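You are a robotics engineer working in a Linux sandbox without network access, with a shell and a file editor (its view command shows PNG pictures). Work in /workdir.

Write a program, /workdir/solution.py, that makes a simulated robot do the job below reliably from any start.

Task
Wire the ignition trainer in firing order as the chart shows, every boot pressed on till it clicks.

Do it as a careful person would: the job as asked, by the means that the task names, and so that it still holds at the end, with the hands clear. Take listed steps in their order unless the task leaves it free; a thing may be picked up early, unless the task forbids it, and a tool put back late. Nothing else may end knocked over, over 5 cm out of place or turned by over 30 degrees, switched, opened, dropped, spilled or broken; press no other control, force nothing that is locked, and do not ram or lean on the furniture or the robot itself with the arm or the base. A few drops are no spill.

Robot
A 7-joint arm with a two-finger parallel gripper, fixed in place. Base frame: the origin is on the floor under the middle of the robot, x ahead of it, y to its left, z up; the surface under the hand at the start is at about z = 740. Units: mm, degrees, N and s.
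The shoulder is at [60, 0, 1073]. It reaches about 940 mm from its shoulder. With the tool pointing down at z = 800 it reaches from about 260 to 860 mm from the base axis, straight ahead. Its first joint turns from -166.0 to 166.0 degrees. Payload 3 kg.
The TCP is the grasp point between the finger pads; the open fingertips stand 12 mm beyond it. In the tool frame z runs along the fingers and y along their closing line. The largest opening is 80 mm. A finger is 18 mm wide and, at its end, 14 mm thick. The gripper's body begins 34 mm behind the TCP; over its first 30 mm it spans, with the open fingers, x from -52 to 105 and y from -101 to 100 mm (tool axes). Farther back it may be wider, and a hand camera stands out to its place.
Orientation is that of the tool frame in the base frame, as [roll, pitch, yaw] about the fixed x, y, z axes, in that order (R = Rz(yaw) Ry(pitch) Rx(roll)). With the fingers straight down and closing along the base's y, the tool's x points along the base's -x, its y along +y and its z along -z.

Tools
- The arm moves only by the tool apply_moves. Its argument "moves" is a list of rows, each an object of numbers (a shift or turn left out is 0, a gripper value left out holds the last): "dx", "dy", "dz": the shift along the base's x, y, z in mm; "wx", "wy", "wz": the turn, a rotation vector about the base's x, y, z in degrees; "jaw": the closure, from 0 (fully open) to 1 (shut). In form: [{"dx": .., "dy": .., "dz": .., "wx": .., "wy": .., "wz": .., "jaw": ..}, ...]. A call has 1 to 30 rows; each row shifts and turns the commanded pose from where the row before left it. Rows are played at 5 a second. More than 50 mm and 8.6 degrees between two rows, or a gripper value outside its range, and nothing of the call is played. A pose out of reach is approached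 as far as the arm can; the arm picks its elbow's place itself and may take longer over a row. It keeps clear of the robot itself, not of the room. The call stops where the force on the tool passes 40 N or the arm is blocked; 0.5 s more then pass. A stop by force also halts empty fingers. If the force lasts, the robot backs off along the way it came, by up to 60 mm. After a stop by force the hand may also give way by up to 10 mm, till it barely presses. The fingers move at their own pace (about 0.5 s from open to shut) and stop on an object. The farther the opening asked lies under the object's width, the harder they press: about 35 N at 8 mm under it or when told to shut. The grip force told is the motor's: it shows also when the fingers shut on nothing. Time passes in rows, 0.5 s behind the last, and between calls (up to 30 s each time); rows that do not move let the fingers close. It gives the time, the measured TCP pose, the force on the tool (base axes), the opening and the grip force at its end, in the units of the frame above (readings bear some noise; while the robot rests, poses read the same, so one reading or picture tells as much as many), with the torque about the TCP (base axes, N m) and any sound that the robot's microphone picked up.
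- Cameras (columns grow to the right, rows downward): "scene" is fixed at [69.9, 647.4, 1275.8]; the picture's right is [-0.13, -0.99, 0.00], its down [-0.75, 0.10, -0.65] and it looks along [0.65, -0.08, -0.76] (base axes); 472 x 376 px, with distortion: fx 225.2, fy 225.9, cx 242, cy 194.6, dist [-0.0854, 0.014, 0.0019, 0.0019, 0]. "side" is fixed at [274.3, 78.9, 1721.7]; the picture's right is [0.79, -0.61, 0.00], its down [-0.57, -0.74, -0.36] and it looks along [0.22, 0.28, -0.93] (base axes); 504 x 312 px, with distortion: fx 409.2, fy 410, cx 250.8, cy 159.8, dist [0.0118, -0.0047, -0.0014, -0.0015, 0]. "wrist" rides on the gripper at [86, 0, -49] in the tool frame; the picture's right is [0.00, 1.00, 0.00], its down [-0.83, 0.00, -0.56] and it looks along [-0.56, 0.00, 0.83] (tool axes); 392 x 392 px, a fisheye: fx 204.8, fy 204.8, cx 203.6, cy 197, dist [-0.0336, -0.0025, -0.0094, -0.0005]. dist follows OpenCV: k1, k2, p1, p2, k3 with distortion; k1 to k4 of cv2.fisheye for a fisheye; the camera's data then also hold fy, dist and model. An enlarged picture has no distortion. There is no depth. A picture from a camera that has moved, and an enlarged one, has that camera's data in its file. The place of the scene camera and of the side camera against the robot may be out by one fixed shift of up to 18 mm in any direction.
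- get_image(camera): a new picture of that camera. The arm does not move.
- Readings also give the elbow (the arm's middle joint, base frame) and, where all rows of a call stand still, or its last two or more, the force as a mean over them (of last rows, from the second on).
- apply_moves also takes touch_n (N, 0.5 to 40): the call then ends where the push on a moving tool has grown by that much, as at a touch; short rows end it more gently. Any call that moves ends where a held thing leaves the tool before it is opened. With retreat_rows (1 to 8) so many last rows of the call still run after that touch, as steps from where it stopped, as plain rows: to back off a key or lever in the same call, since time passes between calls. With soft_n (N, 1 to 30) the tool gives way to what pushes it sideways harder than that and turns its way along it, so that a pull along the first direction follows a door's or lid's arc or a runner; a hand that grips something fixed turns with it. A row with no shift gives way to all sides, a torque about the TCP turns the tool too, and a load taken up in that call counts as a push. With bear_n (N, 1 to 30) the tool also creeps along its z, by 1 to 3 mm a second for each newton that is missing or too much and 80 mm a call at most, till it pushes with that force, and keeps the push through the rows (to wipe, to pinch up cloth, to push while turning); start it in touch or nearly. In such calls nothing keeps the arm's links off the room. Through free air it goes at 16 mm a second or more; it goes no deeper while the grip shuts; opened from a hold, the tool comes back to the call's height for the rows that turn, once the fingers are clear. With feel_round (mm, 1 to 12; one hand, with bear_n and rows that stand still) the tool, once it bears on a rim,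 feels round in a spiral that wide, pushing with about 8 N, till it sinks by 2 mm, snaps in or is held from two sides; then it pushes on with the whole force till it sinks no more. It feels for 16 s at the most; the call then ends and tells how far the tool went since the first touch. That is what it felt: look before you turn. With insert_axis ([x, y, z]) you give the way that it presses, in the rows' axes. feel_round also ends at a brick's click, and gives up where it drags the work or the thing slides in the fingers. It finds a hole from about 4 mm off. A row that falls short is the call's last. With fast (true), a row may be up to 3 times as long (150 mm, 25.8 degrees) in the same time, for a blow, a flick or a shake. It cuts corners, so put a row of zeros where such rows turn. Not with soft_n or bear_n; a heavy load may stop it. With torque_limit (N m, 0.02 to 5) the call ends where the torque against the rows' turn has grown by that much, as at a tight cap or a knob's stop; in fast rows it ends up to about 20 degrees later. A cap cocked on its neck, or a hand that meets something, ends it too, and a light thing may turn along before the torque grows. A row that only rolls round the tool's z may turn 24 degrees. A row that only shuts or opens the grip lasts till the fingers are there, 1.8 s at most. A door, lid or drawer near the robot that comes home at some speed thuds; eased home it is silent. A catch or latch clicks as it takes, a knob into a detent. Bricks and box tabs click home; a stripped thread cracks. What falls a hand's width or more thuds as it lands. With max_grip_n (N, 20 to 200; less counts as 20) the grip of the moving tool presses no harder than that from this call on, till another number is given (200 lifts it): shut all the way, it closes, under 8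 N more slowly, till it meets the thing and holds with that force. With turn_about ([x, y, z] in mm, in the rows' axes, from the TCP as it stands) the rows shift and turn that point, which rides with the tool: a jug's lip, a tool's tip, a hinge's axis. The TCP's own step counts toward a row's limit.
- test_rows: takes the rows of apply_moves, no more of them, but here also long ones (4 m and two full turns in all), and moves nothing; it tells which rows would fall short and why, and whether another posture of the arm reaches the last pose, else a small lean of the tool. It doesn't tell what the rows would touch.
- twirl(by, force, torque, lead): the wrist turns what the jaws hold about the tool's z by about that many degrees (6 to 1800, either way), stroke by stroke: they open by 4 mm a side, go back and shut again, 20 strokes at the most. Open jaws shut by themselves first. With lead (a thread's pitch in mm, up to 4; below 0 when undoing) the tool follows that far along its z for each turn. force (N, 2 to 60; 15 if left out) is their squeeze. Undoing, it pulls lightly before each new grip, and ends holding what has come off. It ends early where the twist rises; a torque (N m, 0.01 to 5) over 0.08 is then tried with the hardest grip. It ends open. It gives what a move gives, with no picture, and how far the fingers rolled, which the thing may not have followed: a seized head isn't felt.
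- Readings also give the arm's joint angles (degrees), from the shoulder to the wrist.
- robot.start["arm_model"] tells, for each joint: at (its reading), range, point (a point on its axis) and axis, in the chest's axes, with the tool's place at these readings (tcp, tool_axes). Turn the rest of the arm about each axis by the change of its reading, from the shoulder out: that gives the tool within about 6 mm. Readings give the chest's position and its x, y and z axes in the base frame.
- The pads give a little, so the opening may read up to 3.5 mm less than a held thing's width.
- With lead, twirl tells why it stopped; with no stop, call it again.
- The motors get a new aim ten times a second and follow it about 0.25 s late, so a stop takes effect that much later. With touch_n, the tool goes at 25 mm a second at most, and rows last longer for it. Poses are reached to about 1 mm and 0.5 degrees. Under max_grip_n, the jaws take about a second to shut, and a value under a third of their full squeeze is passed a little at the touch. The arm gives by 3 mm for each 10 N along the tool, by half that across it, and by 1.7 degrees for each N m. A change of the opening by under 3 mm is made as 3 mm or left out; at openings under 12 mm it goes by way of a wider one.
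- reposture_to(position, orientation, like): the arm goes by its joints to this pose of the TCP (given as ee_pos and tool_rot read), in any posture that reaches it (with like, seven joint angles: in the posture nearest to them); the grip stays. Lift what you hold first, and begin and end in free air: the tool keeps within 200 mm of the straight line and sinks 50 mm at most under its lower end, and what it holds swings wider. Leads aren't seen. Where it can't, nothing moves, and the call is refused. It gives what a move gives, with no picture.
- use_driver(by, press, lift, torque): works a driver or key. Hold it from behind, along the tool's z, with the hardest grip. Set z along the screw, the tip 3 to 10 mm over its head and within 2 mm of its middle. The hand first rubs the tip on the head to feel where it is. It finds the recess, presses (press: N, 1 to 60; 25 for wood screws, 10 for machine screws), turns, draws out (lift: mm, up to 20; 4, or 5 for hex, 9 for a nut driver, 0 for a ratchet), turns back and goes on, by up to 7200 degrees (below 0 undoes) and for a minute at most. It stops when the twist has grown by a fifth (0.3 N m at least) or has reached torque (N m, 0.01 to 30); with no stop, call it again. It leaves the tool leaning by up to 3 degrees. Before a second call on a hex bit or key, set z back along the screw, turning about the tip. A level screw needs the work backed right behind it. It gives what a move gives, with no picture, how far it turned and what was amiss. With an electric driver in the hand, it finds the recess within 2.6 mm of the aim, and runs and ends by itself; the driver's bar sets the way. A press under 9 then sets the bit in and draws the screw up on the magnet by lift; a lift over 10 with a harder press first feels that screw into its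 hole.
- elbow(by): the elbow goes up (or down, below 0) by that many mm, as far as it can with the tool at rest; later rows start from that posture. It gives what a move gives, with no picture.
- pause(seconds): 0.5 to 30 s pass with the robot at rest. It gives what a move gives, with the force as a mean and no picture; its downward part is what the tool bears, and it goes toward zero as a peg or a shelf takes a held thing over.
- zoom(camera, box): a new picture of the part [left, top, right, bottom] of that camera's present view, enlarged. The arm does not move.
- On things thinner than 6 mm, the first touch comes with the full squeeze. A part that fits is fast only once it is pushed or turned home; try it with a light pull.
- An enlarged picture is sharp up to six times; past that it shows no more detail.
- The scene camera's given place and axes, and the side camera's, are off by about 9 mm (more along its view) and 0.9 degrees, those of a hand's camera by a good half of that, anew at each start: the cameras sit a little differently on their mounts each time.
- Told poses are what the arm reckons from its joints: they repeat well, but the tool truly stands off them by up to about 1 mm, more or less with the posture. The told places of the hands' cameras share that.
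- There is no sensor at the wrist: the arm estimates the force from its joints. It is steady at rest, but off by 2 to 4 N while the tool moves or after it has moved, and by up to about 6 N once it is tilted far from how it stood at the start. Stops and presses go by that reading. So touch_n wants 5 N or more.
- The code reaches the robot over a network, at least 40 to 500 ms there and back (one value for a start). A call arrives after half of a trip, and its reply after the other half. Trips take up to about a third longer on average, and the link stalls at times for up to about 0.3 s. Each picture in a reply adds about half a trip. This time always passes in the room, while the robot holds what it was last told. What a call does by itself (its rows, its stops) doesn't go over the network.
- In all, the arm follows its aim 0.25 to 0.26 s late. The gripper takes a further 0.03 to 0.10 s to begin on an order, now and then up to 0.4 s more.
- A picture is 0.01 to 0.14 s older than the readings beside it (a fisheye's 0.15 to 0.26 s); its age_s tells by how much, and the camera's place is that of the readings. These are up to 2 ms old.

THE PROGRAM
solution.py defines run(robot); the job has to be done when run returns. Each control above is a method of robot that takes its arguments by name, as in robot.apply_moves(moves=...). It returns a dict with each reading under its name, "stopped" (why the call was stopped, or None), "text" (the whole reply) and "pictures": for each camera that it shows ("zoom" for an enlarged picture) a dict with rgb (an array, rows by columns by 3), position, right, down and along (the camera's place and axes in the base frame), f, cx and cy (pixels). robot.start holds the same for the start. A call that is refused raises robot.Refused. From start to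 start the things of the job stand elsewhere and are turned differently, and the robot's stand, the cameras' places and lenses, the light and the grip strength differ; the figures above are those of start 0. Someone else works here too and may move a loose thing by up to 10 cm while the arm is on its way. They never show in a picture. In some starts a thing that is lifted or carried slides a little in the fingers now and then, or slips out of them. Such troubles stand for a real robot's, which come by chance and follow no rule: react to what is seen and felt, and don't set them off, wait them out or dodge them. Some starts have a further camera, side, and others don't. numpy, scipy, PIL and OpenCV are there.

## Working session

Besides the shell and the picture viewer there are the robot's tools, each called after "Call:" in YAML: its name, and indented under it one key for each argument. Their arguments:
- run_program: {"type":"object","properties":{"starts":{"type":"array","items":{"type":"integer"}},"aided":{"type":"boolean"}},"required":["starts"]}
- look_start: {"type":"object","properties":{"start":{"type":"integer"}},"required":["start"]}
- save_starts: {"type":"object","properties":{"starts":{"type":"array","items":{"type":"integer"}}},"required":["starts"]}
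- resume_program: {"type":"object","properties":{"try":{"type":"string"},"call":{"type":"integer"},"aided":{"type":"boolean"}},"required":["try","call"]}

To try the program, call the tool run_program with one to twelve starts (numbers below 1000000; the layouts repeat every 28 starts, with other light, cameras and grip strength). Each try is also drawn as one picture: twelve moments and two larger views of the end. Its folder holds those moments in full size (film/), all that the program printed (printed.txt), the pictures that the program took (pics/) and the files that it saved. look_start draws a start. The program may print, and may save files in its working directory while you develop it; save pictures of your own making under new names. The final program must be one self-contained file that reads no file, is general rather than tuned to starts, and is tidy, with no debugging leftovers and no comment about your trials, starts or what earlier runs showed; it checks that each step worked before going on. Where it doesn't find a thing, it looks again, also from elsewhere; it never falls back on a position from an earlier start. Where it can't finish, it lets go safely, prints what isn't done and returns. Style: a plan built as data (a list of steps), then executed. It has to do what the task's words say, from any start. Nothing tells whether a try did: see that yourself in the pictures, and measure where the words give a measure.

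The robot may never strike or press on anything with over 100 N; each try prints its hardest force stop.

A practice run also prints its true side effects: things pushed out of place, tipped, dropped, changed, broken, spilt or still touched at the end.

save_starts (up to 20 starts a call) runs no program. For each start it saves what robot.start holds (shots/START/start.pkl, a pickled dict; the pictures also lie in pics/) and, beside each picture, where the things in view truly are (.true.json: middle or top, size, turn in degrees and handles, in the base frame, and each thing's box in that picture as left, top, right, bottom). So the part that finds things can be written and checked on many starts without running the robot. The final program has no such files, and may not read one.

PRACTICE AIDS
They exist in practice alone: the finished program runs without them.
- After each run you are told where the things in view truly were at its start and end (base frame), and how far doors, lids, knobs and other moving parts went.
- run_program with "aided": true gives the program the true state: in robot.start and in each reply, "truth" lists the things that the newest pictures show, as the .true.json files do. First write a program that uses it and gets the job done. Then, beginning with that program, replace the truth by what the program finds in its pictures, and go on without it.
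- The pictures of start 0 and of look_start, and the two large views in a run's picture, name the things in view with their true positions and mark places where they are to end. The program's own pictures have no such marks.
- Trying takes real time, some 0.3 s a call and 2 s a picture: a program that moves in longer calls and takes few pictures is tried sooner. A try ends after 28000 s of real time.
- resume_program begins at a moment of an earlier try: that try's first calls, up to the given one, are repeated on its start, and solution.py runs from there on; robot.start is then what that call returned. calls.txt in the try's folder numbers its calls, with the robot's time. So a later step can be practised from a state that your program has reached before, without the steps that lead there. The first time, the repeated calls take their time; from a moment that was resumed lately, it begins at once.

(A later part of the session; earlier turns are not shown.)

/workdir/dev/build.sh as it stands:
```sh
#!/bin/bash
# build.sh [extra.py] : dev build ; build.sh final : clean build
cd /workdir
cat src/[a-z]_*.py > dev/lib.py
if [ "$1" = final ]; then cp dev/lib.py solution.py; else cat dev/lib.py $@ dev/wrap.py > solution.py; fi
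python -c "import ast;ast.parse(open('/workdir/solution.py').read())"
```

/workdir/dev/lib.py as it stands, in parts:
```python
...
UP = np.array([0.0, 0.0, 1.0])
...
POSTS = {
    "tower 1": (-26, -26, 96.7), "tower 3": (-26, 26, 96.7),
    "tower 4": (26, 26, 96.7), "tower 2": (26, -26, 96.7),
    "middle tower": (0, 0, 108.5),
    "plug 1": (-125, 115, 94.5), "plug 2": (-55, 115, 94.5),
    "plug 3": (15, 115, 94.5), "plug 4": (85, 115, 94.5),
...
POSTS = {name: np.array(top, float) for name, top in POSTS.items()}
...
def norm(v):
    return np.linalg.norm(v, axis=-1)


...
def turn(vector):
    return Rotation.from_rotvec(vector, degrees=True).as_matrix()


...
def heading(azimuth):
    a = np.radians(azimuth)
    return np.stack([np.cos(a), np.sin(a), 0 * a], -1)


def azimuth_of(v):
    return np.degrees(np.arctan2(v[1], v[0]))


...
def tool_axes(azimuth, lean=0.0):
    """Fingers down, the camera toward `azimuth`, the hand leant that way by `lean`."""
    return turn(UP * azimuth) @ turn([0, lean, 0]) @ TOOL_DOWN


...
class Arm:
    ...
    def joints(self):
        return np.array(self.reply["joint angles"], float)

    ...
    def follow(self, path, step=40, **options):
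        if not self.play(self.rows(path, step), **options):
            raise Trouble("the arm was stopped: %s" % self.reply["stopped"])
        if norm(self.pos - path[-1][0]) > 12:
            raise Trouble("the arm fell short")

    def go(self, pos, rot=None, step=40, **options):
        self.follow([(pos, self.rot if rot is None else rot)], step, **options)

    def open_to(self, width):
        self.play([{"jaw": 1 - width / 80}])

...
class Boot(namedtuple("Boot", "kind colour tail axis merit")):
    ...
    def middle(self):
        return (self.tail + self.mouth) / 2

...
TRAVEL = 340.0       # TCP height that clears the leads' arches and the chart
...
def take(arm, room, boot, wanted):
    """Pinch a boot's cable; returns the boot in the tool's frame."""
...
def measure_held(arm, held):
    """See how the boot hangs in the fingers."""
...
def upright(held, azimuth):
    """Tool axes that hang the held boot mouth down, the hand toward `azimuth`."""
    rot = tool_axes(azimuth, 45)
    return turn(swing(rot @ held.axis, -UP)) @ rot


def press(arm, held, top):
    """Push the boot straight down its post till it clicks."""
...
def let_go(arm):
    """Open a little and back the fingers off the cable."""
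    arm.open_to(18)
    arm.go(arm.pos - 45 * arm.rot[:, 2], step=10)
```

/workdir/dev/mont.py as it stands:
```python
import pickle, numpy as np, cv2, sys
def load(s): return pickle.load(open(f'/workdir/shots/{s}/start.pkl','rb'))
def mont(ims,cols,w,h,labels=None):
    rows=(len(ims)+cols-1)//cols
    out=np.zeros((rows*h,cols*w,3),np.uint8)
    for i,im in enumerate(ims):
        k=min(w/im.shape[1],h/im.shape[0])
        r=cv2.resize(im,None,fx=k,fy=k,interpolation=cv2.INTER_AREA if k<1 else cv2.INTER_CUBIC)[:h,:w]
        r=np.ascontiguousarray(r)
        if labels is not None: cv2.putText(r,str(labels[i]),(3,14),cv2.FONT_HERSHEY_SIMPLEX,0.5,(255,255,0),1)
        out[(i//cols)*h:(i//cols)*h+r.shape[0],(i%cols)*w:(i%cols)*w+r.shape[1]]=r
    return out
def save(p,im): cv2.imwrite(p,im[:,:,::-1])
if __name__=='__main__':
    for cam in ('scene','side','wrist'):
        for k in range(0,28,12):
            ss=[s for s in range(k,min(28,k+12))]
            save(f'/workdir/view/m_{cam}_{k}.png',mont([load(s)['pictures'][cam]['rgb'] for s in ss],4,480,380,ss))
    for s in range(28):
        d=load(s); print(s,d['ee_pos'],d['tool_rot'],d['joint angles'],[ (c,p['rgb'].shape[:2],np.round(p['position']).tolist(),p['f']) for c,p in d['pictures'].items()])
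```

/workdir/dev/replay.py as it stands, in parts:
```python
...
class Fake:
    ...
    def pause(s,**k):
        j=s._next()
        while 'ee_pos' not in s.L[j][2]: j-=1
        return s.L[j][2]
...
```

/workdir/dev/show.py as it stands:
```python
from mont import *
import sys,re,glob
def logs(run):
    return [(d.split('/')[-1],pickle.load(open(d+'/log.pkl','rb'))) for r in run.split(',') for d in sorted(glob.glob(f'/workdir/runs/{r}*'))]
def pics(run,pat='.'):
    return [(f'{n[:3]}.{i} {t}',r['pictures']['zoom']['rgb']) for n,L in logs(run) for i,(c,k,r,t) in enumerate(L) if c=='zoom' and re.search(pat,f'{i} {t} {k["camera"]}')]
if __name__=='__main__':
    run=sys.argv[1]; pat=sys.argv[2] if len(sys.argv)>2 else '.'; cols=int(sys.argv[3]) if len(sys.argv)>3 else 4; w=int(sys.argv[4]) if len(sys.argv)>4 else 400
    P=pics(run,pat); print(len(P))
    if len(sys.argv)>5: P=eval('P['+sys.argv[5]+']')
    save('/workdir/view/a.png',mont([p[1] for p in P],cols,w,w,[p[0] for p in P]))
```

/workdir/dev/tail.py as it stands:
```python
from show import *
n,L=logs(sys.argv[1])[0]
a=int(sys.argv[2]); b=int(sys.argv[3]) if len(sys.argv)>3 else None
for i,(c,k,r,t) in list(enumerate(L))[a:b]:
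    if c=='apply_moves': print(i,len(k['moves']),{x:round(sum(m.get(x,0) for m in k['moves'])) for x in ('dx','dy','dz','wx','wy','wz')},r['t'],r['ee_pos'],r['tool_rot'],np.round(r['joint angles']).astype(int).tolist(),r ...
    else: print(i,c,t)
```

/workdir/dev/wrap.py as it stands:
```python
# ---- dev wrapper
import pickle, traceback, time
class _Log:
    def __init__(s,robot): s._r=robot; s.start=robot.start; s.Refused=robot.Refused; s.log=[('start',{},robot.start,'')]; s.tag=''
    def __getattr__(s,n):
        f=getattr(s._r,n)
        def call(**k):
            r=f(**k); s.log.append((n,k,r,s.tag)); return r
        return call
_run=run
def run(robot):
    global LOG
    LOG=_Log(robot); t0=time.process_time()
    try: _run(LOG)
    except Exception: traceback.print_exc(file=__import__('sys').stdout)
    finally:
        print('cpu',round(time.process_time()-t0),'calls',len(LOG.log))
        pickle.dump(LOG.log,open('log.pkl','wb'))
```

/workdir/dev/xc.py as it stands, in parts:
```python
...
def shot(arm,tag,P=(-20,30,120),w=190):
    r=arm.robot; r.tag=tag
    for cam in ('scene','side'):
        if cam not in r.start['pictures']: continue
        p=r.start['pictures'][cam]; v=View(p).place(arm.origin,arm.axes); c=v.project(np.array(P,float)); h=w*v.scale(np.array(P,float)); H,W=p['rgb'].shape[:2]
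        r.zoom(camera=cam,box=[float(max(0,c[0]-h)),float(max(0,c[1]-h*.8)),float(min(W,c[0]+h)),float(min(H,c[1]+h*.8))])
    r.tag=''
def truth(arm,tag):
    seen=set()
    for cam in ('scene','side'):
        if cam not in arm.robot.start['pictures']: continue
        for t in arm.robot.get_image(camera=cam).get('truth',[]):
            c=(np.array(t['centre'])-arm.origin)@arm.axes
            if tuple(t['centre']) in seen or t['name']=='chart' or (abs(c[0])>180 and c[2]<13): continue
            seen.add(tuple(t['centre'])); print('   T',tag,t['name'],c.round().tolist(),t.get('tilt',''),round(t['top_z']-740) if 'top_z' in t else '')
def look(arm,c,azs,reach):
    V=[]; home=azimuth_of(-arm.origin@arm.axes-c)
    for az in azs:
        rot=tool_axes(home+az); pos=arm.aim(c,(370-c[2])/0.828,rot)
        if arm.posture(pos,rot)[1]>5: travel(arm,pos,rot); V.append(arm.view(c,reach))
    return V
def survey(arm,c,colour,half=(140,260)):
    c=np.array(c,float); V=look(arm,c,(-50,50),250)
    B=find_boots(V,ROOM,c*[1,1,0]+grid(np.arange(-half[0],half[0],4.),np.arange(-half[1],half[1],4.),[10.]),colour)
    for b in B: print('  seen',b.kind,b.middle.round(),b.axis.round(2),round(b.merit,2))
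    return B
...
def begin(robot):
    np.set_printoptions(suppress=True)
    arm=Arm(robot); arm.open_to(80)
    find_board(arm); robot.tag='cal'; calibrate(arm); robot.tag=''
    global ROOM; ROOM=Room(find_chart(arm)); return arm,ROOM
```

View /workdir/view/a.png

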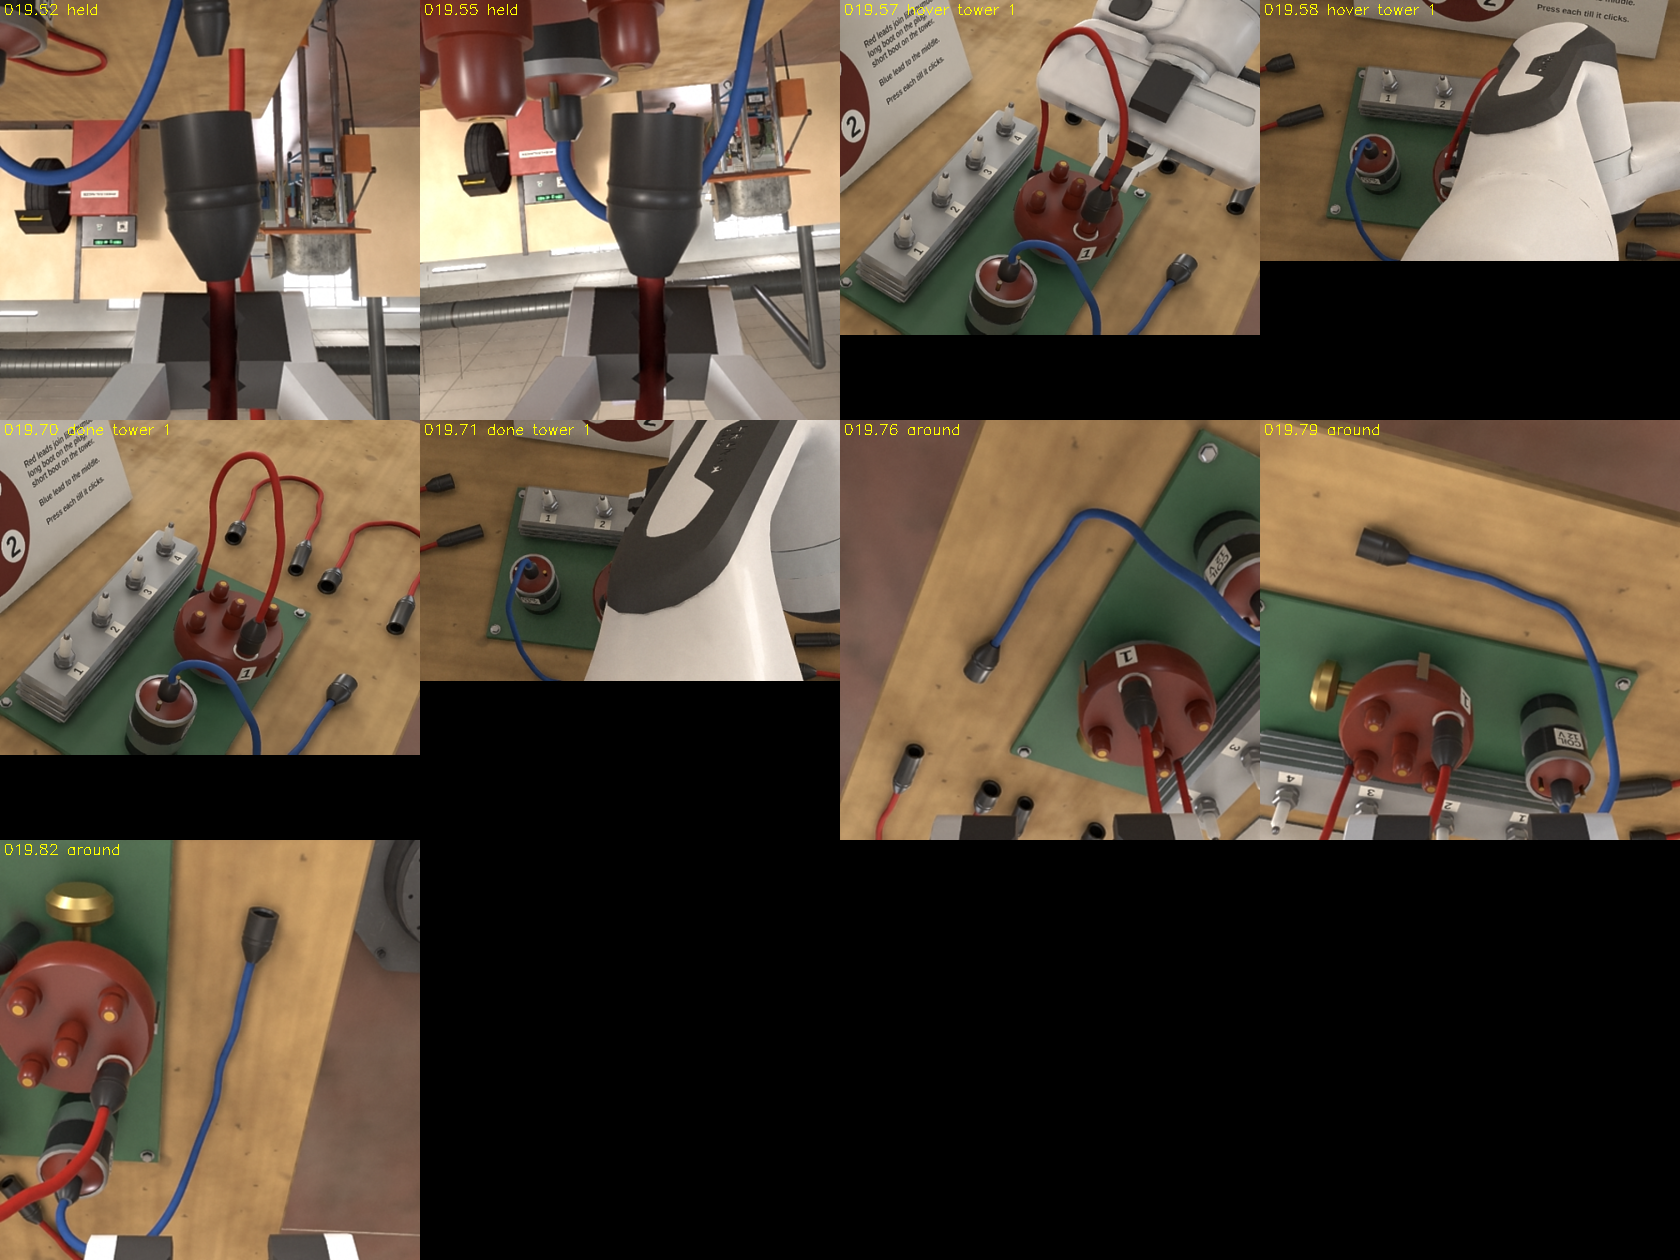

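View /workdir/runs/019_start0/film.png

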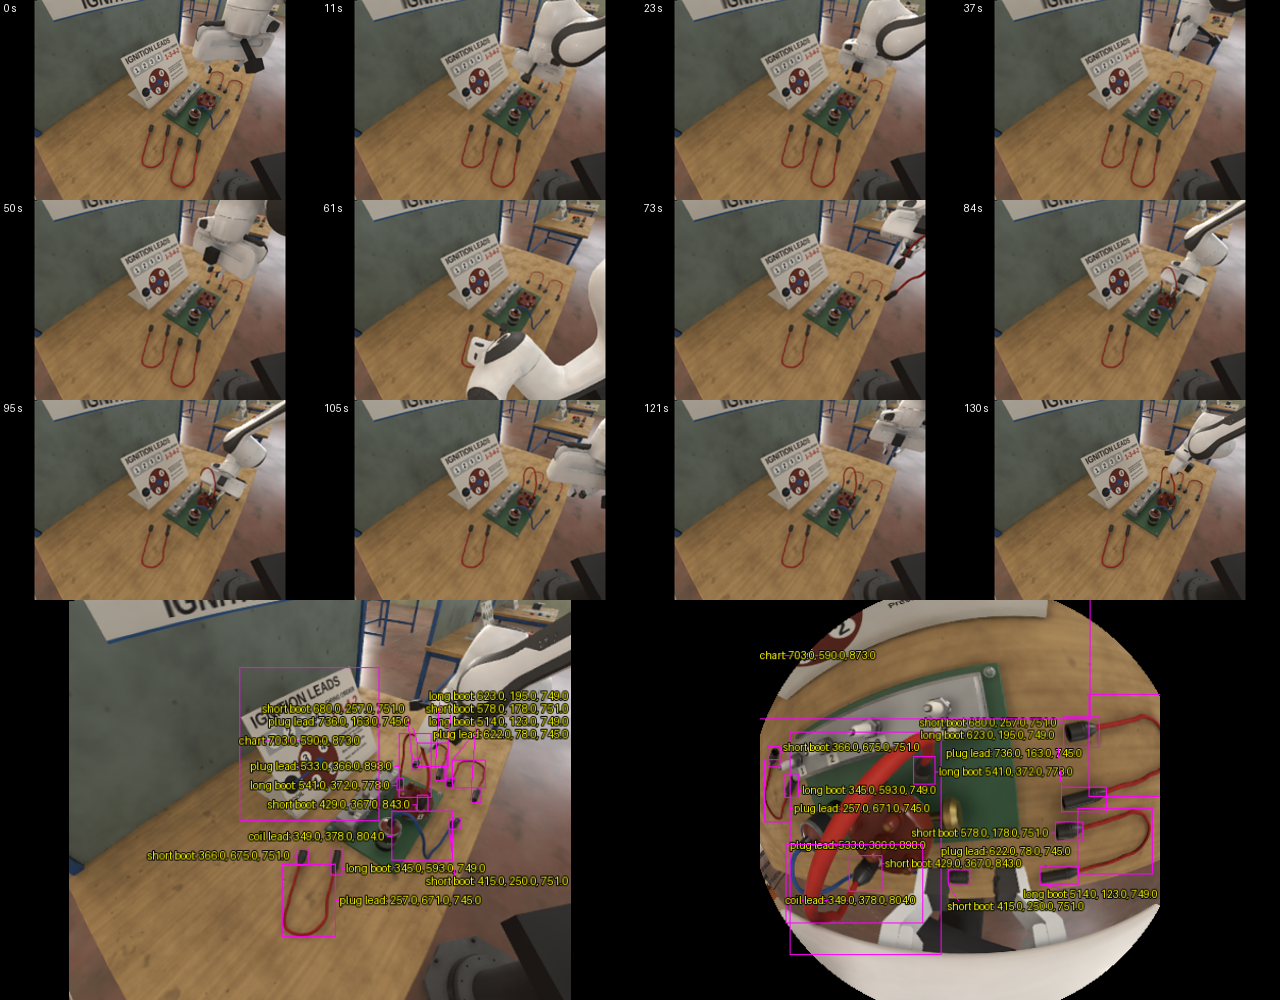

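```bash
cd /workdir/dev; python tail.py 019 36 70; ls ../runs/019_start0 ../runs/019_start0/film; ls ../runs/019_start0/pics | tail -30
```

```text
36 18 {'dx': -118, 'dy': 116, 'dz': -260, 'wx': -34, 'wy': -33, 'wz': 35} 54.8 [249.8, 563.7, 800.6] [179.9, -45.2, -28.1] [63, 44, 22, 100, -60, 75, -32] [-2.3, 0.6, 2.2] 24.6   ["joints allow a turn about the tool's z of"]
37 1 {'dx': 14, 'dy': 27, 'dz': 1, 'wx': 0, 'wy': 0, 'wz': 0} 55.6 [264.4, 590.2, 800.8] [179.7, -45.0, -27.4] [64, 48, 22, 94, -61, 76, -36] [-1.8, -0.7, -0.1] 24.6   ["joints allow a turn about the tool's z of"]
38 pause 
39 zoom 
40 2 {'dx': -29, 'dy': -53, 'dz': 0, 'wx': 0, 'wy': 0, 'wz': 0} 57.8 [236.0, 537.3, 801.3] [179.8, -44.7, -27.8] [62, 41, 23, 107, -60, 72, -30] [-1.5, 0.9, -0.1] 24.6   ["joints allow a turn about the tool's z of"]
41 pause 
42 zoom 
43 2 {'dx': 14, 'dy': 25, 'dz': 0, 'wx': 0, 'wy': 0, 'wz': 2} 60.9 [249.4, 563.4, 801.5] [-179.7, -45.3, -26.5] [63, 44, 22, 102, -62, 73, -33] [-1.5, -1.7, 0.3] 24.6   ["joints allow a turn about the tool's z of"]
44 3 {'dx': 0, 'dy': -1, 'dz': -37, 'wx': 0, 'wy': 0, 'wz': 0} 62.1 [250.1, 562.0, 764.2] [-179.7, -44.8, -26.5] [64, 48, 21, 100, -63, 71, -31] [-0.7, 0.0, 3.4] 24.6   ["joints allow a turn about the tool's z of"]
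45 3 {'dx': 0, 'dy': 1, 'dz': -8, 'wx': 0, 'wy': 0, 'wz': 0} 63.3 [250.0, 562.0, 756.7] [179.6, -45.0, -26.0] [64, 49, 21, 99, -63, 71, -31] [-1.5, 0.1, 1.3] 24.6   ["joints allow a turn about the tool's z of"]
46 1 {'dx': 0, 'dy': 0, 'dz': 0, 'wx': 0, 'wy': 0, 'wz': 0} 64.3 [250.0, 562.0, 756.8] [179.6, -44.9, -26.0] [64, 49, 21, 99, -63, 71, -31] [-1.5, 0.1, 1.3] 5.7   ["joints allow a turn about the tool's z of"]
47 8 {'dx': 0, 'dy': 0, 'dz': 300, 'wx': 0, 'wy': 0, 'wz': 0} 66.5 [249.6, 562.2, 1056.3] [179.5, -44.9, -26.0] [60, 20, 28, 100, -49, 88, -52] [-1.3, 0.4, 0.2] 5.7   ["joints allow a turn about the tool's z of"]
48 14 {'dx': -5, 'dy': -60, 'dz': 65, 'wx': 54, 'wy': 75, 'wz': -11} 70.0 [243.9, 501.8, 1122.7] [180.0, 46.5, -45.0] [42, -9, 14, 128, 56, 63, -106] [0.6, -1.4, 1.2] 5.7   ["joints allow a turn about the tool's z of"]
49 10 {'dx': 123, 'dy': -208, 'dz': -1, 'wx': 0, 'wy': 0, 'wz': 0} 72.8 [367.4, 293.4, 1120.5] [-179.8, 46.5, -44.9] [29, -16, -4, 133, 43, 84, -122] [-0.8, 0.2, 2.8] 5.7   ["joints allow a turn about the tool's z of"]
50 8 {'dx': 14, 'dy': 15, 'dz': -189, 'wx': 0, 'wy': 0, 'wz': 0} 75.0 [380.5, 308.0, 932.6] [-179.7, 46.4, -44.9] [30, 4, -1, 139, 51, 64, -140] [0.2, -1.2, 3.2] 5.7   ["joints allow a turn about the tool's z of"]
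51 pause held
52 zoom held
53 8 {'dx': 55, 'dy': 52, 'dz': -34, 'wx': 1, 'wy': 8, 'wz': 0} 78.5 [435.4, 361.0, 898.0] [171.6, 53.3, -51.5] [29, 23, 0, 120, 52, 72, -137] [0.1, -1.0, 3.3] 5.7   ["joints allow a turn about the tool's z of"]
54 pause held
55 zoom held
56 3 {'dx': 0, 'dy': -1, 'dz': -9, 'wx': 6, 'wy': -5, 'wz': -1} 81.0 [435.4, 359.2, 890.0] [-175.5, 54.9, -41.5] [27, 22, 1, 123, 58, 69, -147] [-0.8, -0.5, 3.8] 5.7   ["joints allow a turn about the tool's z of"]
57 zoom hover tower 1
58 zoom hover tower 1
59 4 {'dx': 0, 'dy': 0, 'dz': -3, 'wx': 0, 'wy': 0, 'wz': 0} 82.6 [435.2, 359.1, 887.0] [-175.6, 54.9, -41.6] [27, 23, 1, 123, 58, 69, -147] [-0.3, -1.3, 3.8] 5.7   ["joints allow a turn about the tool's z of"]
60 4 {'dx': 0, 'dy': 0, 'dz': -3, 'wx': 0, 'wy': 0, 'wz': 0} 84.0 [435.2, 360.4, 883.8] [-175.6, 54.9, -41.6] [27, 23, 1, 123, 58, 69, -147] [0.6, -1.8, 3.1] 5.7   ["joints allow a turn about the tool's z of"]
61 4 {'dx': 0, 'dy': -1, 'dz': -3, 'wx': 0, 'wy': 0, 'wz': 0} 85.5 [435.6, 359.6, 881.1] [-175.5, 55.0, -41.5] [27, 23, 1, 123, 58, 69, -148] [-0.1, -1.5, 6.4] 5.7   ["joints allow a turn about the tool's z of"]
62 4 {'dx': 0, 'dy': 0, 'dz': -3, 'wx': 0, 'wy': 0, 'wz': 0} 86.9 [435.5, 359.4, 879.6] [-175.3, 55.0, -41.4] [27, 24, 1, 123, 58, 68, -148] [0.1, -2.0, 9.4] 5.7   ["joints allow a turn about the tool's z of"]
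63 4 {'dx': 0, 'dy': 0, 'dz': -3, 'wx': 0, 'wy': 0, 'wz': 0} 88.3 [435.5, 359.4, 878.5] [-175.2, 55.0, -41.3] [27, 24, 1, 123, 58, 68, -148] [-0.4, -2.4, 13.3] 5.7   ["joints allow a turn about the tool's z of"]
64 4 {'dx': 0, 'dy': 0, 'dz': -3, 'wx': 0, 'wy': 0, 'wz': 0} 89.8 [436.2, 358.6, 876.9] [-175.0, 55.0, -41.2] [27, 24, 1, 123, 58, 68, -148] [0.5, -2.1, 16.8] 5.7   ["joints allow a turn about the tool's z of"]
65 4 {'dx': -1, 'dy': 0, 'dz': -3, 'wx': 0, 'wy': 0, 'wz': 0} 91.2 [435.8, 359.3, 875.9] [-174.8, 55.1, -41.0] [27, 24, 2, 123, 58, 68, -148] [1.0, -2.6, 20.4] 5.7   ["joints allow a turn about the tool's z of"]
66 4 {'dx': -1, 'dy': 0, 'dz': -3, 'wx': 0, 'wy': 0, 'wz': 0} 92.5 [434.8, 359.5, 872.1] [-174.8, 55.0, -41.1] [27, 24, 2, 123, 58, 68, -149] [1.0, -2.1, 19.3] 5.7  snap ["joints allow a turn about the tool's z of"]
67 1 {'dx': 0, 'dy': 0, 'dz': 0, 'wx': 0, 'wy': 0, 'wz': 0} 94.9 [435.4, 359.4, 873.5] [-174.9, 55.1, -41.1] [27, 24, 2, 123, 58, 68, -148] [-1.4, -1.4, 1.8] 17.7   ["joints allow a turn about the tool's z of"]
68 5 {'dx': 25, 'dy': -27, 'dz': 26, 'wx': 0, 'wy': 0, 'wz': 0} 96.5 [457.7, 332.4, 890.8] [-175.5, 54.7, -41.7] [25, 23, 0, 121, 55, 72, -147] [-0.5, -1.0, 3.0] 17.7   ["joints allow a turn about the tool's z of"]
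69 5 {'dx': 0, 'dy': 0, 'dz': 189, 'wx': 0, 'wy': 0, 'wz': 0} 98.1 [456.8, 332.0, 1081.1] [-175.6, 54.6, -41.7] [22, 5, 0, 118, 50, 86, -131] [0.8, -1.5, 1.9] 17.7   ["joints allow a turn about the tool's z of"]
../runs/019_start0:
calls.txt
film
film.png
log.pkl
pics
printed.txt
solution.py

../runs/019_start0/film:
00_0s.png
01_11s.png
02_23s.png
03_37s.png
04_50s.png
05_61s.png
06_73s.png
07_84s.png
08_95s.png
09_105s.png
10_121s.png
11_130s.png
048_zoom.json
048_zoom.png
051_zoom.json
051_zoom.png
064_zoom.json
064_zoom.png
068_zoom.json
068_zoom.png
070_zoom.json
070_zoom.png
071_zoom.json
071_zoom.png
086_zoom.json
086_zoom.png
087_zoom.json
087_zoom.png
088_scene.json
088_scene.png
089_side.json
089_side.png
093_zoom.json
093_zoom.png
096_zoom.json
096_zoom.png
100_zoom.json
100_zoom.png
106_zoom.json
106_zoom.png
110_zoom.json
110_zoom.png
```

```bash
cd /workdir/dev; python - <<'E'
from mont import *
F='/workdir/runs/019_start0/film/'
ims=[cv2.imread(F+n)[...,::-1] for n in ('05_61s.png','06_73s.png','07_84s.png','08_95s.png')]
print(ims[0].shape)
save('/workdir/view/a.png',mont(ims,2,800,640,['61','73','84','95']))
E
```

```text
(400, 640, 3)
```

View /workdir/view/a.png

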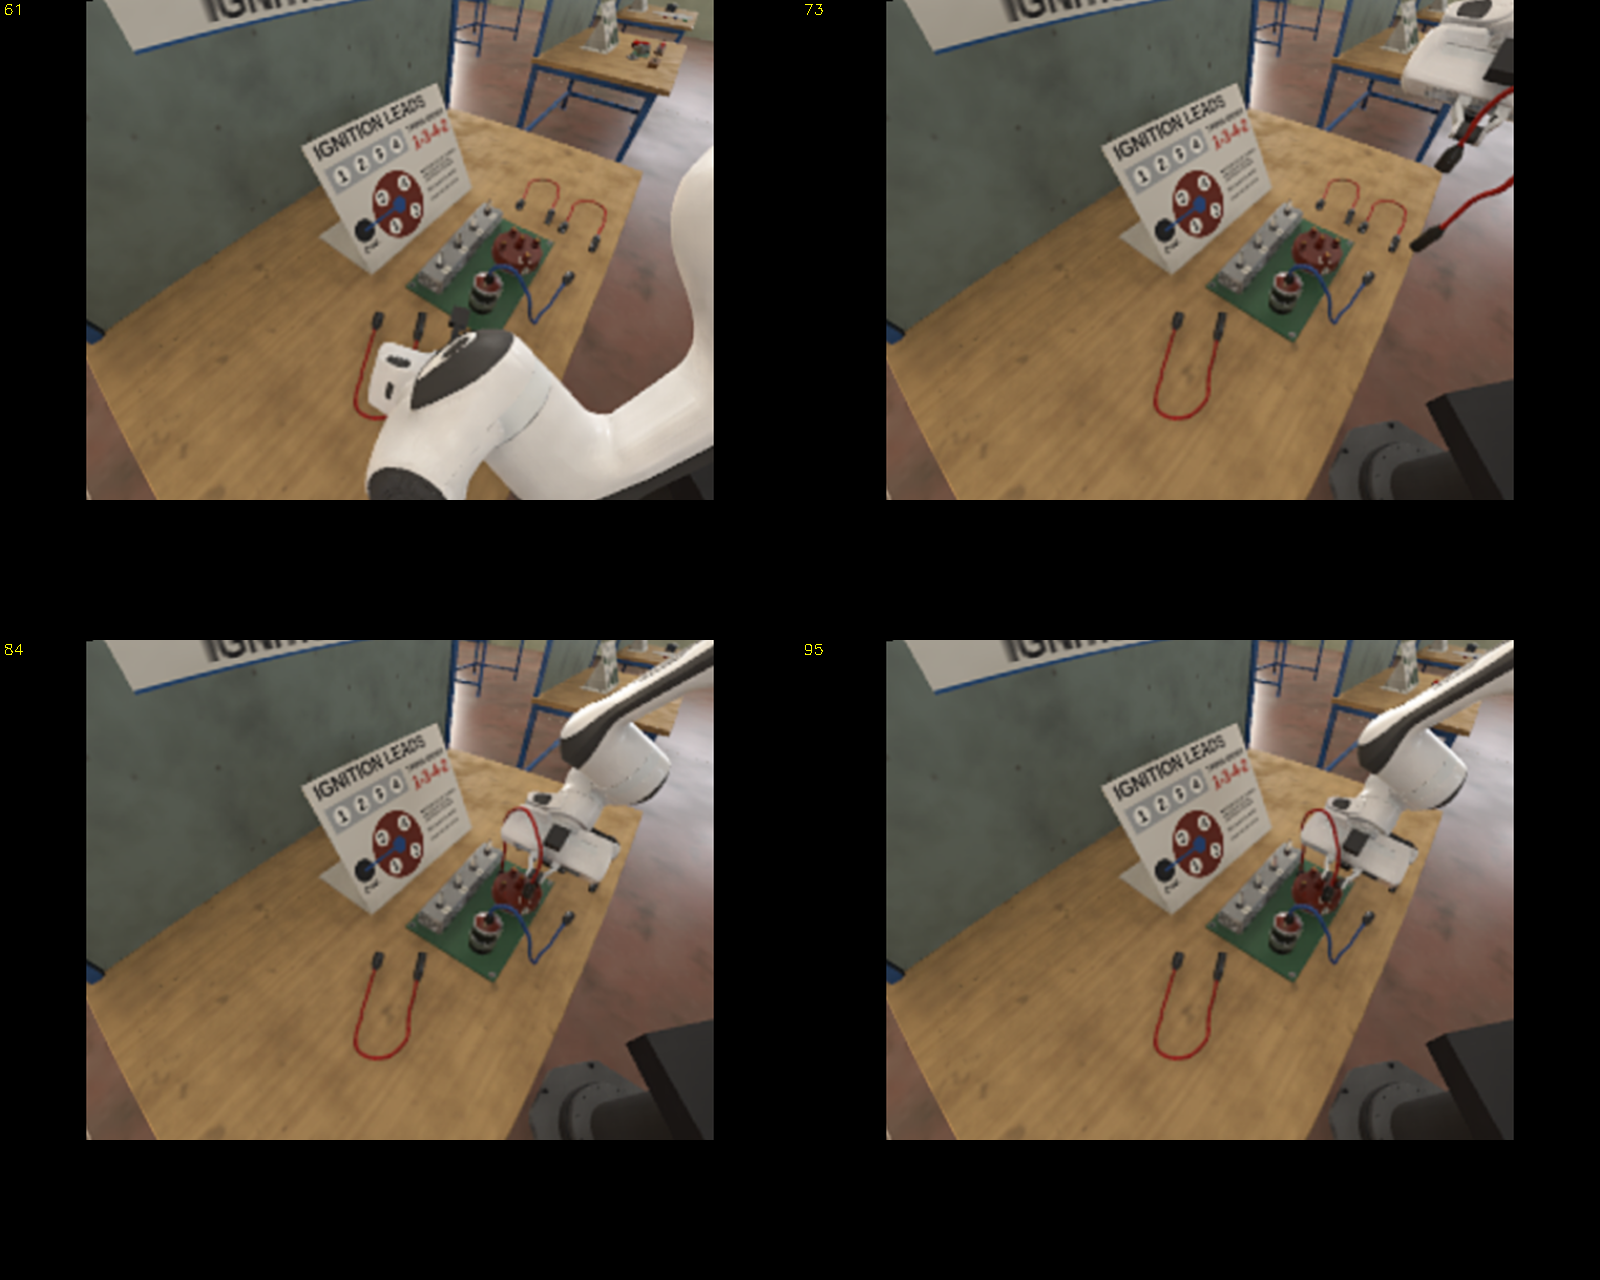

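```bash
cd /workdir; cat > dev/x3.py <<'E'
def free(arm,tag,n=1,kind='long'):
    for i in range(n):
        r=arm.robot.get_image(camera='scene'); out=[]
        for t in r.get('truth',[]):
            c=(np.array(t['centre'])-arm.origin)@arm.axes
            if 'boot' in t['name'] and c[2]>14:
                d=c-arm.pos; out.append((t['name'][:5],int(azimuth_of(d)%360),int(norm(d[:2])),int(d[2]),t.get('tilt')))
        print(tag,r.get('t'),out)
        if n>1: arm.robot.pause(seconds=0.5)
def run(robot):
    arm,room=begin(robot)
    B=survey(arm,(-280,50,0),'red'); b=min([b for b in B if b.kind=='short'],key=lambda b:b.middle[1])
    held=take(arm,room,b,UP); arm.go(arm.pos+260*UP,step=20); free(arm,'lifted',3); shot(arm,'a',arm.pos-60*UP)
    def at(mouth,a): 
        rot=upright(held,a); return np.array(mouth,float)-rot@held.mouth,rot
    p,r=at((-200,-60,220),360)
    for lean in (-25,-5,15,30):
        arm.go(p,tool_axes(360,lean),step=10); free(arm,'lean %d'%lean)
    arm.go(p,r); free(arm,'up',6); shot(arm,'a',arm.pos)
    arm.follow([at((-200,-60,220),390)]); free(arm,'390',5)
    arm.follow([at((-200,-60,220),360)]); free(arm,'360',5)
    arm.follow([at((-200,40,220),360)],step=25); free(arm,'+y',5)
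    arm.follow([at((-100,40,220),360)],step=25); free(arm,'+x',5); shot(arm,'a',arm.pos)
    arm.follow([at((-100,-60,220),360)],step=15); free(arm,'-y',5); shot(arm,'a',arm.pos)
E
dev/build.sh dev/xc.py dev/x3.py
```

```text
(no output)
```

Call:
run_program:
  starts: [0]
  aided: true

```text
start 0: the program ran to its end; ended at 128 s after 137 calls; force stops 0; side effects: ht lead1 short is still touched; ht lead1 is still touched; picture: runs/020_start0/film.png
truly, at the start (base frame, mm): plug lead middle [172.0, 555.0, 745.0]; long boot middle [251.0, 469.0, 749.0], turned 66.0 degrees; short boot middle [281.0, 548.0, 751.0], turned -151.0 degrees; plug lead middle [622.0, 78.0, 745.0]; long boot middle [514.0, 123.0, 749.0], turned -157.0 degrees; short boot middle [578.0, 178.0, 751.0], turned 53.0 degrees; plug lead middle [257.0, 671.0, 745.0]; long boot middle [345.0, 593.0, 749.0], turned 72.0 degrees; short boot middle [366.0, 675.0, 751.0], turned -145.0 degrees; plug lead middle [736.0, 163.0, 745.0]; long boot middle [623.0, 195.0, 749.0], turned -150.0 degrees; short boot middle [680.0, 257.0, 751.0], turned 60.0 degrees; coil lead middle [349.0, 378.0, 804.0]; short boot middle [415.0, 250.0, 751.0], turned -144.0 degrees
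truly, at the end (base frame, mm): plug lead middle [289.0, 418.0, 1031.0]; long boot middle [295.0, 419.0, 892.0], turned -111.0 degrees; short boot middle [354.0, 396.0, 979.0], turned -115.0 degrees; plug lead middle [622.0, 78.0, 745.0]; long boot middle [514.0, 123.0, 749.0], turned -157.0 degrees; short boot middle [578.0, 178.0, 751.0], turned 53.0 degrees; plug lead middle [257.0, 671.0, 745.0]; long boot middle [345.0, 593.0, 749.0], turned 72.0 degrees; short boot middle [366.0, 675.0, 751.0], turned -145.0 degrees; plug lead middle [736.0, 163.0, 745.0]; long boot middle [623.0, 195.0, 749.0], turned -150.0 degrees; short boot middle [680.0, 257.0, 751.0], turned 60.0 degrees; coil lead middle [349.0, 378.0, 804.0]; short boot middle [415.0, 250.0, 751.0], turned -143.0 degrees; chart middle [703.0, 590.0, 873.0], turned -47.0 degrees
)]
lifted None [('long ', 244, 23, -247, 36), ('short', 22, 33, -4, 94)]
lifted None [('long ', 244, 23, -247, 36), ('short', 22, 33, -4, 94)]
lean -25 None [('long ', 202, 37, -234, 31), ('short', 3, 30, -15, 75)]
lean -5 None [('long ', 176, 66, -209, 24), ('short', 4, 22, -24, 55)]
lean 15 None [('long ', 183, 79, -177, 20), ('short', 8, 12, -30, 35)]
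lean 30 None [('long ', 182, 71, -151, 21), ('short', 19, 4, -33, 20)]
up None [('long ', 197, 72, -120, 16), ('short', 162, 5, -32, 6)]
up None [('long ', 190, 68, -120, 18), ('short', 162, 5, -32, 6)]
up None [('long ', 208, 70, -120, 17), ('short', 166, 7, -32, 5)]
up None [('long ', 193, 67, -120, 18), ('short', 162, 5, -32, 6)]
up None [('long ', 199, 70, -120, 17), ('short', 158, 6, -32, 6)]
up None [('long ', 203, 68, -120, 18), ('short', 158, 6, -32, 6)]
390 None [('long ', 232, 67, -118, 18), ('short', 202, 6, -32, 5)]
390 None [('long ', 220, 69, -119, 18), ('short', 202, 6, -32, 5)]
390 None [('long ', 223, 69, -119, 18), ('short', 202, 6, -32, 5)]
390 None [('long ', 222, 69, -119, 18), ('short', 202, 6, -32, 5)]
390 None [('long ', 222, 69, -119, 18), ('short', 202, 6, -32, 5)]
360 None [('long ', 196, 69, -119, 17), ('short', 164, 6, -32, 5)]
360 None [('long ', 195, 68, -120, 18), ('short', 164, 6, -32, 6)]
360 None [('long ', 197, 69, -120, 18), ('short', 164, 6, -32, 5)]
360 None [('long ', 195, 68, -120, 18), ('short', 164, 6, -32, 5)]
360 None [('long ', 197, 69, -120, 18), ('short', 164, 6, -32, 5)]
+y None [('long ', 169, 69, -119, 20), ('short', 164, 6, -32, 6)]
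+y None [('long ', 214, 70, -118, 16), ('short', 171, 7, -32, 5)]
+y None [('long ', 205, 70, -119, 17), ('short', 164, 6, -32, 5)]
+y None [('long ', 189, 69, -119, 18), ('short', 164, 6, -32, 6)]
+y None [('long ', 204, 68, -119, 17), ('short', 164, 6, -32, 6)]
+x None [('long ', 200, 55, -116, 22), ('short', 163, 6, -32, 5)]
+x None [('long ', 190, 77, -120, 15), ('short', 163, 6, -32, 5)]
+x None [('long ', 195, 66, -118, 19), ('short', 163, 6, -32, 5)]
+x None [('long ', 194, 69, -119, 17), ('short', 163, 6, -32, 5)]
+x None [('long ', 193, 69, -119, 17), ('short', 163, 6, -32, 5)]
-y None [('long ', 208, 70, -119, 17), ('short', 162, 6, -32, 5)]
-y None [('long ', 188, 68, -118, 18), ('short', 162, 6, -32, 6)]
-y None [('long ', 201, 68, -119, 17), ('short', 162, 6, -32, 5)]
-y None [('long ', 195, 70, -119, 17), ('short', 162, 6, -32, 5)]
-y None [('long ', 196, 68, -119, 18), ('short', 162, 6, -32, 5)]
cpu 4 calls 138
```

```bash
cd /workdir; cat > dev/x4.py <<'E'
def free(arm,tag,n=1,kind='long'):
    for i in range(n):
        arm.robot.pause(seconds=1.5)
        r=arm.robot.get_image(camera='scene'); out=[]
        for t in r.get('truth',[]):
            c=(np.array(t['centre'])-arm.origin)@arm.axes
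            if 'boot' in t['name'] and c[2]>14:
                d=c-arm.pos; out.append((t['name'][:5],int(azimuth_of(d)%360),int(norm(d[:2])),int(d[2]),t.get('tilt')))
        print(tag,out)
def run(robot):
    arm,room=begin(robot)
    B=survey(arm,(-280,50,0),'red'); b=min([b for b in B if b.kind=='long'],key=lambda b:b.middle[1])
    held=take(arm,room,b,UP); arm.go(arm.pos+300*UP,step=20)
    def at(mouth,a,lean=0,d=0): 
        rot=turn(heading(d+90)*lean)@tool_axes(a,45); return np.array(mouth,float)-rot@held.mouth,rot
    P=(-150,100,220)
    arm.follow([at((-200,0,280),390)],step=20); arm.follow([at(P,390)],step=20); free(arm,'0',2); held=measure_held(arm,held)
    for lean in (3,6,10,15,10,6,3,0):
        arm.follow([at(P,390,lean,300)],step=20); free(arm,'side %d'%lean,2)
        if lean in (6,15): held=measure_held(arm,held)
    arm.follow([at(P,390,15,300)],step=20); free(arm,'side 15'); 
    top=POSTS['plug 1']
    arm.follow([at(top+60*UP,390,7,300)],step=8); free(arm,'hover',2); arm.robot.tag='held'; held=measure_held(arm,held)
    arm.follow([at(top+12*UP,390,7,300)],step=8); free(arm,'hover',1); held=measure_held(arm,held); arm.robot.tag=''
    print('  joints',arm.joints.round())
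    arm.follow([at(top+3*UP,390,7,300)],step=3); shot(arm,'hover')
    print(press(arm,held,top)); free(arm,'pressed'); let_go(arm); arm.go(arm.pos*[1,1,0]+TRAVEL*UP); shot(arm,'done'); truth(arm,'done')
    arm.open_to(80); arm.robot.tag='around'; look(arm,np.array([-105,80,130.]),(-60,20,100),140)
E
dev/build.sh dev/xc.py dev/x4.py
```

```text
(no output)
```

Call:
run_program:
  starts: [0]
  aided: true

```text
start 0: the program ran to its end; ended at 174 s after 139 calls; force stops 0; side effects: none; picture: runs/021_start0/film.png
truly, at the start (base frame, mm): plug lead middle [172.0, 555.0, 745.0]; long boot middle [251.0, 469.0, 749.0], turned 66.0 degrees; short boot middle [281.0, 548.0, 751.0], turned -151.0 degrees; plug lead middle [622.0, 78.0, 745.0]; long boot middle [514.0, 123.0, 749.0], turned -157.0 degrees; short boot middle [578.0, 178.0, 751.0], turned 53.0 degrees; plug lead middle [257.0, 671.0, 745.0]; long boot middle [345.0, 593.0, 749.0], turned 72.0 degrees; short boot middle [366.0, 675.0, 751.0], turned -145.0 degrees; plug lead middle [736.0, 163.0, 745.0]; long boot middle [623.0, 195.0, 749.0], turned -150.0 degrees; short boot middle [680.0, 257.0, 751.0], turned 60.0 degrees; coil lead middle [349.0, 378.0, 804.0]; short boot middle [415.0, 250.0, 751.0], turned -144.0 degrees
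truly, at the end (base frame, mm): plug lead middle [391.0, 487.0, 905.0]; long boot middle [454.0, 533.0, 848.0], turned 125.0 degrees; short boot middle [397.0, 501.0, 779.0], turned 124.0 degrees; plug lead middle [622.0, 78.0, 745.0]; long boot middle [514.0, 123.0, 749.0], turned -157.0 degrees; short boot middle [578.0, 178.0, 751.0], turned 53.0 degrees; plug lead middle [257.0, 671.0, 745.0]; long boot middle [345.0, 593.0, 749.0], turned 72.0 degrees; short boot middle [366.0, 675.0, 751.0], turned -145.0 degrees; plug lead middle [736.0, 163.0, 745.0]; long boot middle [623.0, 195.0, 749.0], turned -150.0 degrees; short boot middle [680.0, 257.0, 751.0], turned 60.0 degrees; coil lead middle [349.0, 378.0, 804.0]; short boot middle [415.0, 250.0, 751.0], turned -143.0 degrees; chart middle [703.0, 590.0, 873.0], turned -47.0 degrees
270, 64, -118, 23)]
  held [ 4.1  0.2 17.2] [56.1  2.3 47.1] [0.87 0.03 0.5 ] 0.77
side 10 [('long ', 152, 6, -44, 12), ('short', 263, 65, -111, 22)]
side 10 [('long ', 152, 6, -44, 12), ('short', 262, 65, -111, 22)]
side 6 [('long ', 174, 4, -44, 10), ('short', 253, 65, -105, 21)]
side 6 [('long ', 174, 4, -44, 9), ('short', 251, 64, -105, 21)]
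  held [ 4.2  0.3 17.5] [55.7  3.9 48.1] [0.86 0.06 0.51] 0.76
side 3 [('long ', 215, 4, -44, 8), ('short', 235, 66, -103, 21)]
side 3 [('long ', 215, 4, -44, 8), ('short', 232, 66, -103, 20)]
side 0 [('long ', 241, 6, -45, 8), ('short', 217, 66, -101, 20)]
side 0 [('long ', 241, 6, -45, 7), ('short', 213, 66, -101, 20)]
side 15 [('long ', 137, 10, -43, 16), ('short', 266, 67, -117, 22)]
hover [('long ', 156, 5, -44, 10), ('short', 254, 65, -107, 21)]
hover [('long ', 156, 5, -44, 10), ('short', 254, 65, -107, 21)]
  held [ 4.3  0.2 17.3] [55.6  3.6 48.2] [0.86 0.06 0.51] 0.77
hover [('long ', 164, 4, -44, 10), ('short', 252, 64, -106, 21)]
  held [ 4.2  0.5 17.2] [54.7  4.2 49.4] [0.84 0.06 0.54] 0.75
  joints [  29.   43.   18.   84.   29.   77. -135.]
    0.2 [ 1.2 -0.7  2.4] 5.4 
    3.0 [ 0.8 -1.2  2.3] 5.4 
    5.5 [ 0.9 -1.3  2.8] 5.4 
    8.3 [ 1.3 -1.1  2.5] 5.4 
    12.2 [ 1.8 -1.1  2.9] 5.4 
    14.2 [ 1.1 -1.3  4.6] 5.4 
    15.4 [ 0.5 -1.8  7.9] 5.4 
    16.9 [ 0.3 -2.1 11.4] 5.4 
    17.7 [ 0.2 -2.4 14.2] 5.4 
    18.2 [ 0.6 -0.7 19.3] 5.4 
    18.6 [ 1.2  0.6 23.5] 5.4 
    19.0 [ 2.7  3.1 24.9] 5.4 
    19.1 [ 3.8  4.  27.1] 5.4 
    19.3 [ 4.6  4.7 31. ] 5.4 
    19.4 [ 6.3  6.7 32.8] 5.4 
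    19.3 [ 7.1  7.6 34.5] 5.4 
False
pressed [('long ', 154, 4, -40, 12), ('short', 248, 66, -107, 21)]
Traceback (most recent call last):
  File "solution.py", line 897, in run
    try: _run(LOG)
         ~~~~^^^^^
  File "solution.py", line 882, in run
    print(press(arm,held,top)); free(arm,'pressed'); let_go(arm); arm.go(arm.pos*[1,1,0]+TRAVEL*UP); shot(arm,'done'); truth(arm,'done')
                                                     ~~~~~~^^^^^
  File "solution.py", line 804, in let_go
    arm.go(arm.pos - 45 * arm.rot[:, 2], step=10)
    ~~~~~~^^^^^^^^^^^^^^^^^^^^^^^^^^^^^^^^^^^^^^^
  File "solution.py", line 229, in go
    self.follow([(pos, self.rot if rot is None else rot)], step, **options)
    ~~~~~~~~~~~^^^^^^^^^^^^^^^^^^^^^^^^^^^^^^^^^^^^^^^^^^^^^^^^^^^^^^^^^^^^
  File "solution.py", line 226, in follow
    raise Trouble("the arm fell short")
<run_path>.Trouble: the arm fell short
cpu 5 calls 140
```

```bash
cd /workdir/dev; head -22 ../runs/021_start0/printed.txt; python tail.py 021 -8 | cut -c1-220; python show.py 021 'held|hover|done|around' 4 420; python - <<'E'
import cv2
a=cv2.imread('/workdir/view/a.png'); b=cv2.imread('/workdir/runs/021_start0/film.png')[600:]
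b=cv2.resize(b,(a.shape[1],b.shape[0]*a.shape[1]//b.shape[1])); cv2.imwrite('/workdir/view/a.png',cv2.vconcat([a,b]))
E
```

```text
board [420. 450.   6.] 464.8526152676543 371.0903012022549 315.0825481453458 0.4169356734664352
calibrated 24 0.6417415429304176 [ 3.53 -1.6  -2.86 -0.29  0.12  0.24] [464.8 366.5 740. ] -44.97284579190986
chart [  8. 228.  -2.] 0.7627618431579322
  seen short [-289.  148.   10.] [ 0.89  0.45 -0.05] 0.72
  seen long [-245.   75.    9.] [ 0.9   0.44 -0.06] 0.71
  seen long [-225.  -79.    8.] [0.95 0.32 0.04] 0.69
  seen short [-259.   -2.   10.] [ 0.93  0.34 -0.13] 0.67
  grasp [-268.  -94.   16.] [0. 0. 1.] 45 12
  close [-224.   -79.5    8.8] [0.95 0.32 0.01] 0.61
  grasp [-267.  -94.   16.] [0. 0. 1.] 45 12
  pinched 5.4 [0.1 0.2 0.4] [-1.  -1.4  2.9]
0 [('long ', 239, 6, -44, 8), ('short', 211, 70, -102, 19)]
0 [('long ', 239, 6, -44, 8), ('short', 208, 67, -101, 20)]
  held [ 5.5  0.4 16.6] [50.7  6.6 55.6] [0.75 0.1  0.65] 0.62
side 3 [('long ', 212, 4, -44, 8), ('short', 230, 66, -102, 20)]
side 3 [('long ', 212, 4, -44, 8), ('short', 233, 66, -102, 20)]
side 6 [('long ', 177, 4, -44, 9), ('short', 246, 65, -105, 21)]
side 6 [('long ', 177, 4, -44, 9), ('short', 249, 65, -105, 21)]
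  held [ 4.   0.5 17.2] [55.   4.4 48.6] [0.85 0.06 0.52] 0.77
side 10 [('long ', 144, 6, -43, 12), ('short', 260, 65, -110, 22)]
side 10 [('long ', 144, 6, -43, 12), ('short', 261, 65, -110, 22)]
side 15 [('long ', 133, 10, -43, 17), ('short', 269, 64, -118, 23)]
132 4 {'dx': -1, 'dy': 0, 'dz': -1, 'wx': 0, 'wy': 0, 'wz': 0} 163.0 [454.0, 531.7, 888.9] [-169.3, 44.3, -7.3] [29, 46, 19, 84, 29, 74, -137] [5.5, 0.2, 26.9] 5.4   ["joints allow a turn about the tool's z of"]
133 4 {'dx': -1, 'dy': 0, 'dz': -1, 'wx': 0, 'wy': 0, 'wz': 0} 164.4 [454.0, 531.7, 888.7] [-169.1, 44.3, -7.2] [29, 46, 19, 84, 29, 74, -137] [6.6, 0.2, 30.9] 5.4   ["joints allow a turn about the tool's z of"]
134 4 {'dx': -1, 'dy': 0, 'dz': -1, 'wx': 0, 'wy': 0, 'wz': 0} 165.8 [453.7, 531.4, 888.6] [-169.0, 44.1, -7.3] [29, 45, 19, 84, 29, 74, -138] [9.2, 0.2, 32.8] 5.4   ["joints allow a turn about the tool's z of"]
135 4 {'dx': -1, 'dy': 0, 'dz': -1, 'wx': 0, 'wy': 0, 'wz': 0} 167.2 [453.6, 531.4, 888.6] [-168.9, 44.1, -7.3] [29, 45, 19, 84, 29, 74, -138] [10.4, 0.4, 34.6] 5.4   ["joints allow a turn about the tool's z of"]
136 pause 
137 get_image 
138 1 {'dx': 0, 'dy': 0, 'dz': 0, 'wx': 0, 'wy': 0, 'wz': 0} 171.9 [454.5, 531.5, 891.9] [-168.9, 44.1, -7.3] [28, 45, 19, 84, 29, 74, -137] [0.6, -1.3, 3.6] 18.3   ["joints allow a turn about the tool's z of"]
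139 5 {'dx': 29, 'dy': -12, 'dz': 32, 'wx': 0, 'wy': 0, 'wz': 0} 173.5 [474.1, 518.6, 902.5] [-170.3, 44.5, -7.7] [27, 46, 19, 81, 27, 78, -137] [-1.0, -1.5, 1.9] 18.3   ["joints allow a turn about the tool's z of"]
4
```

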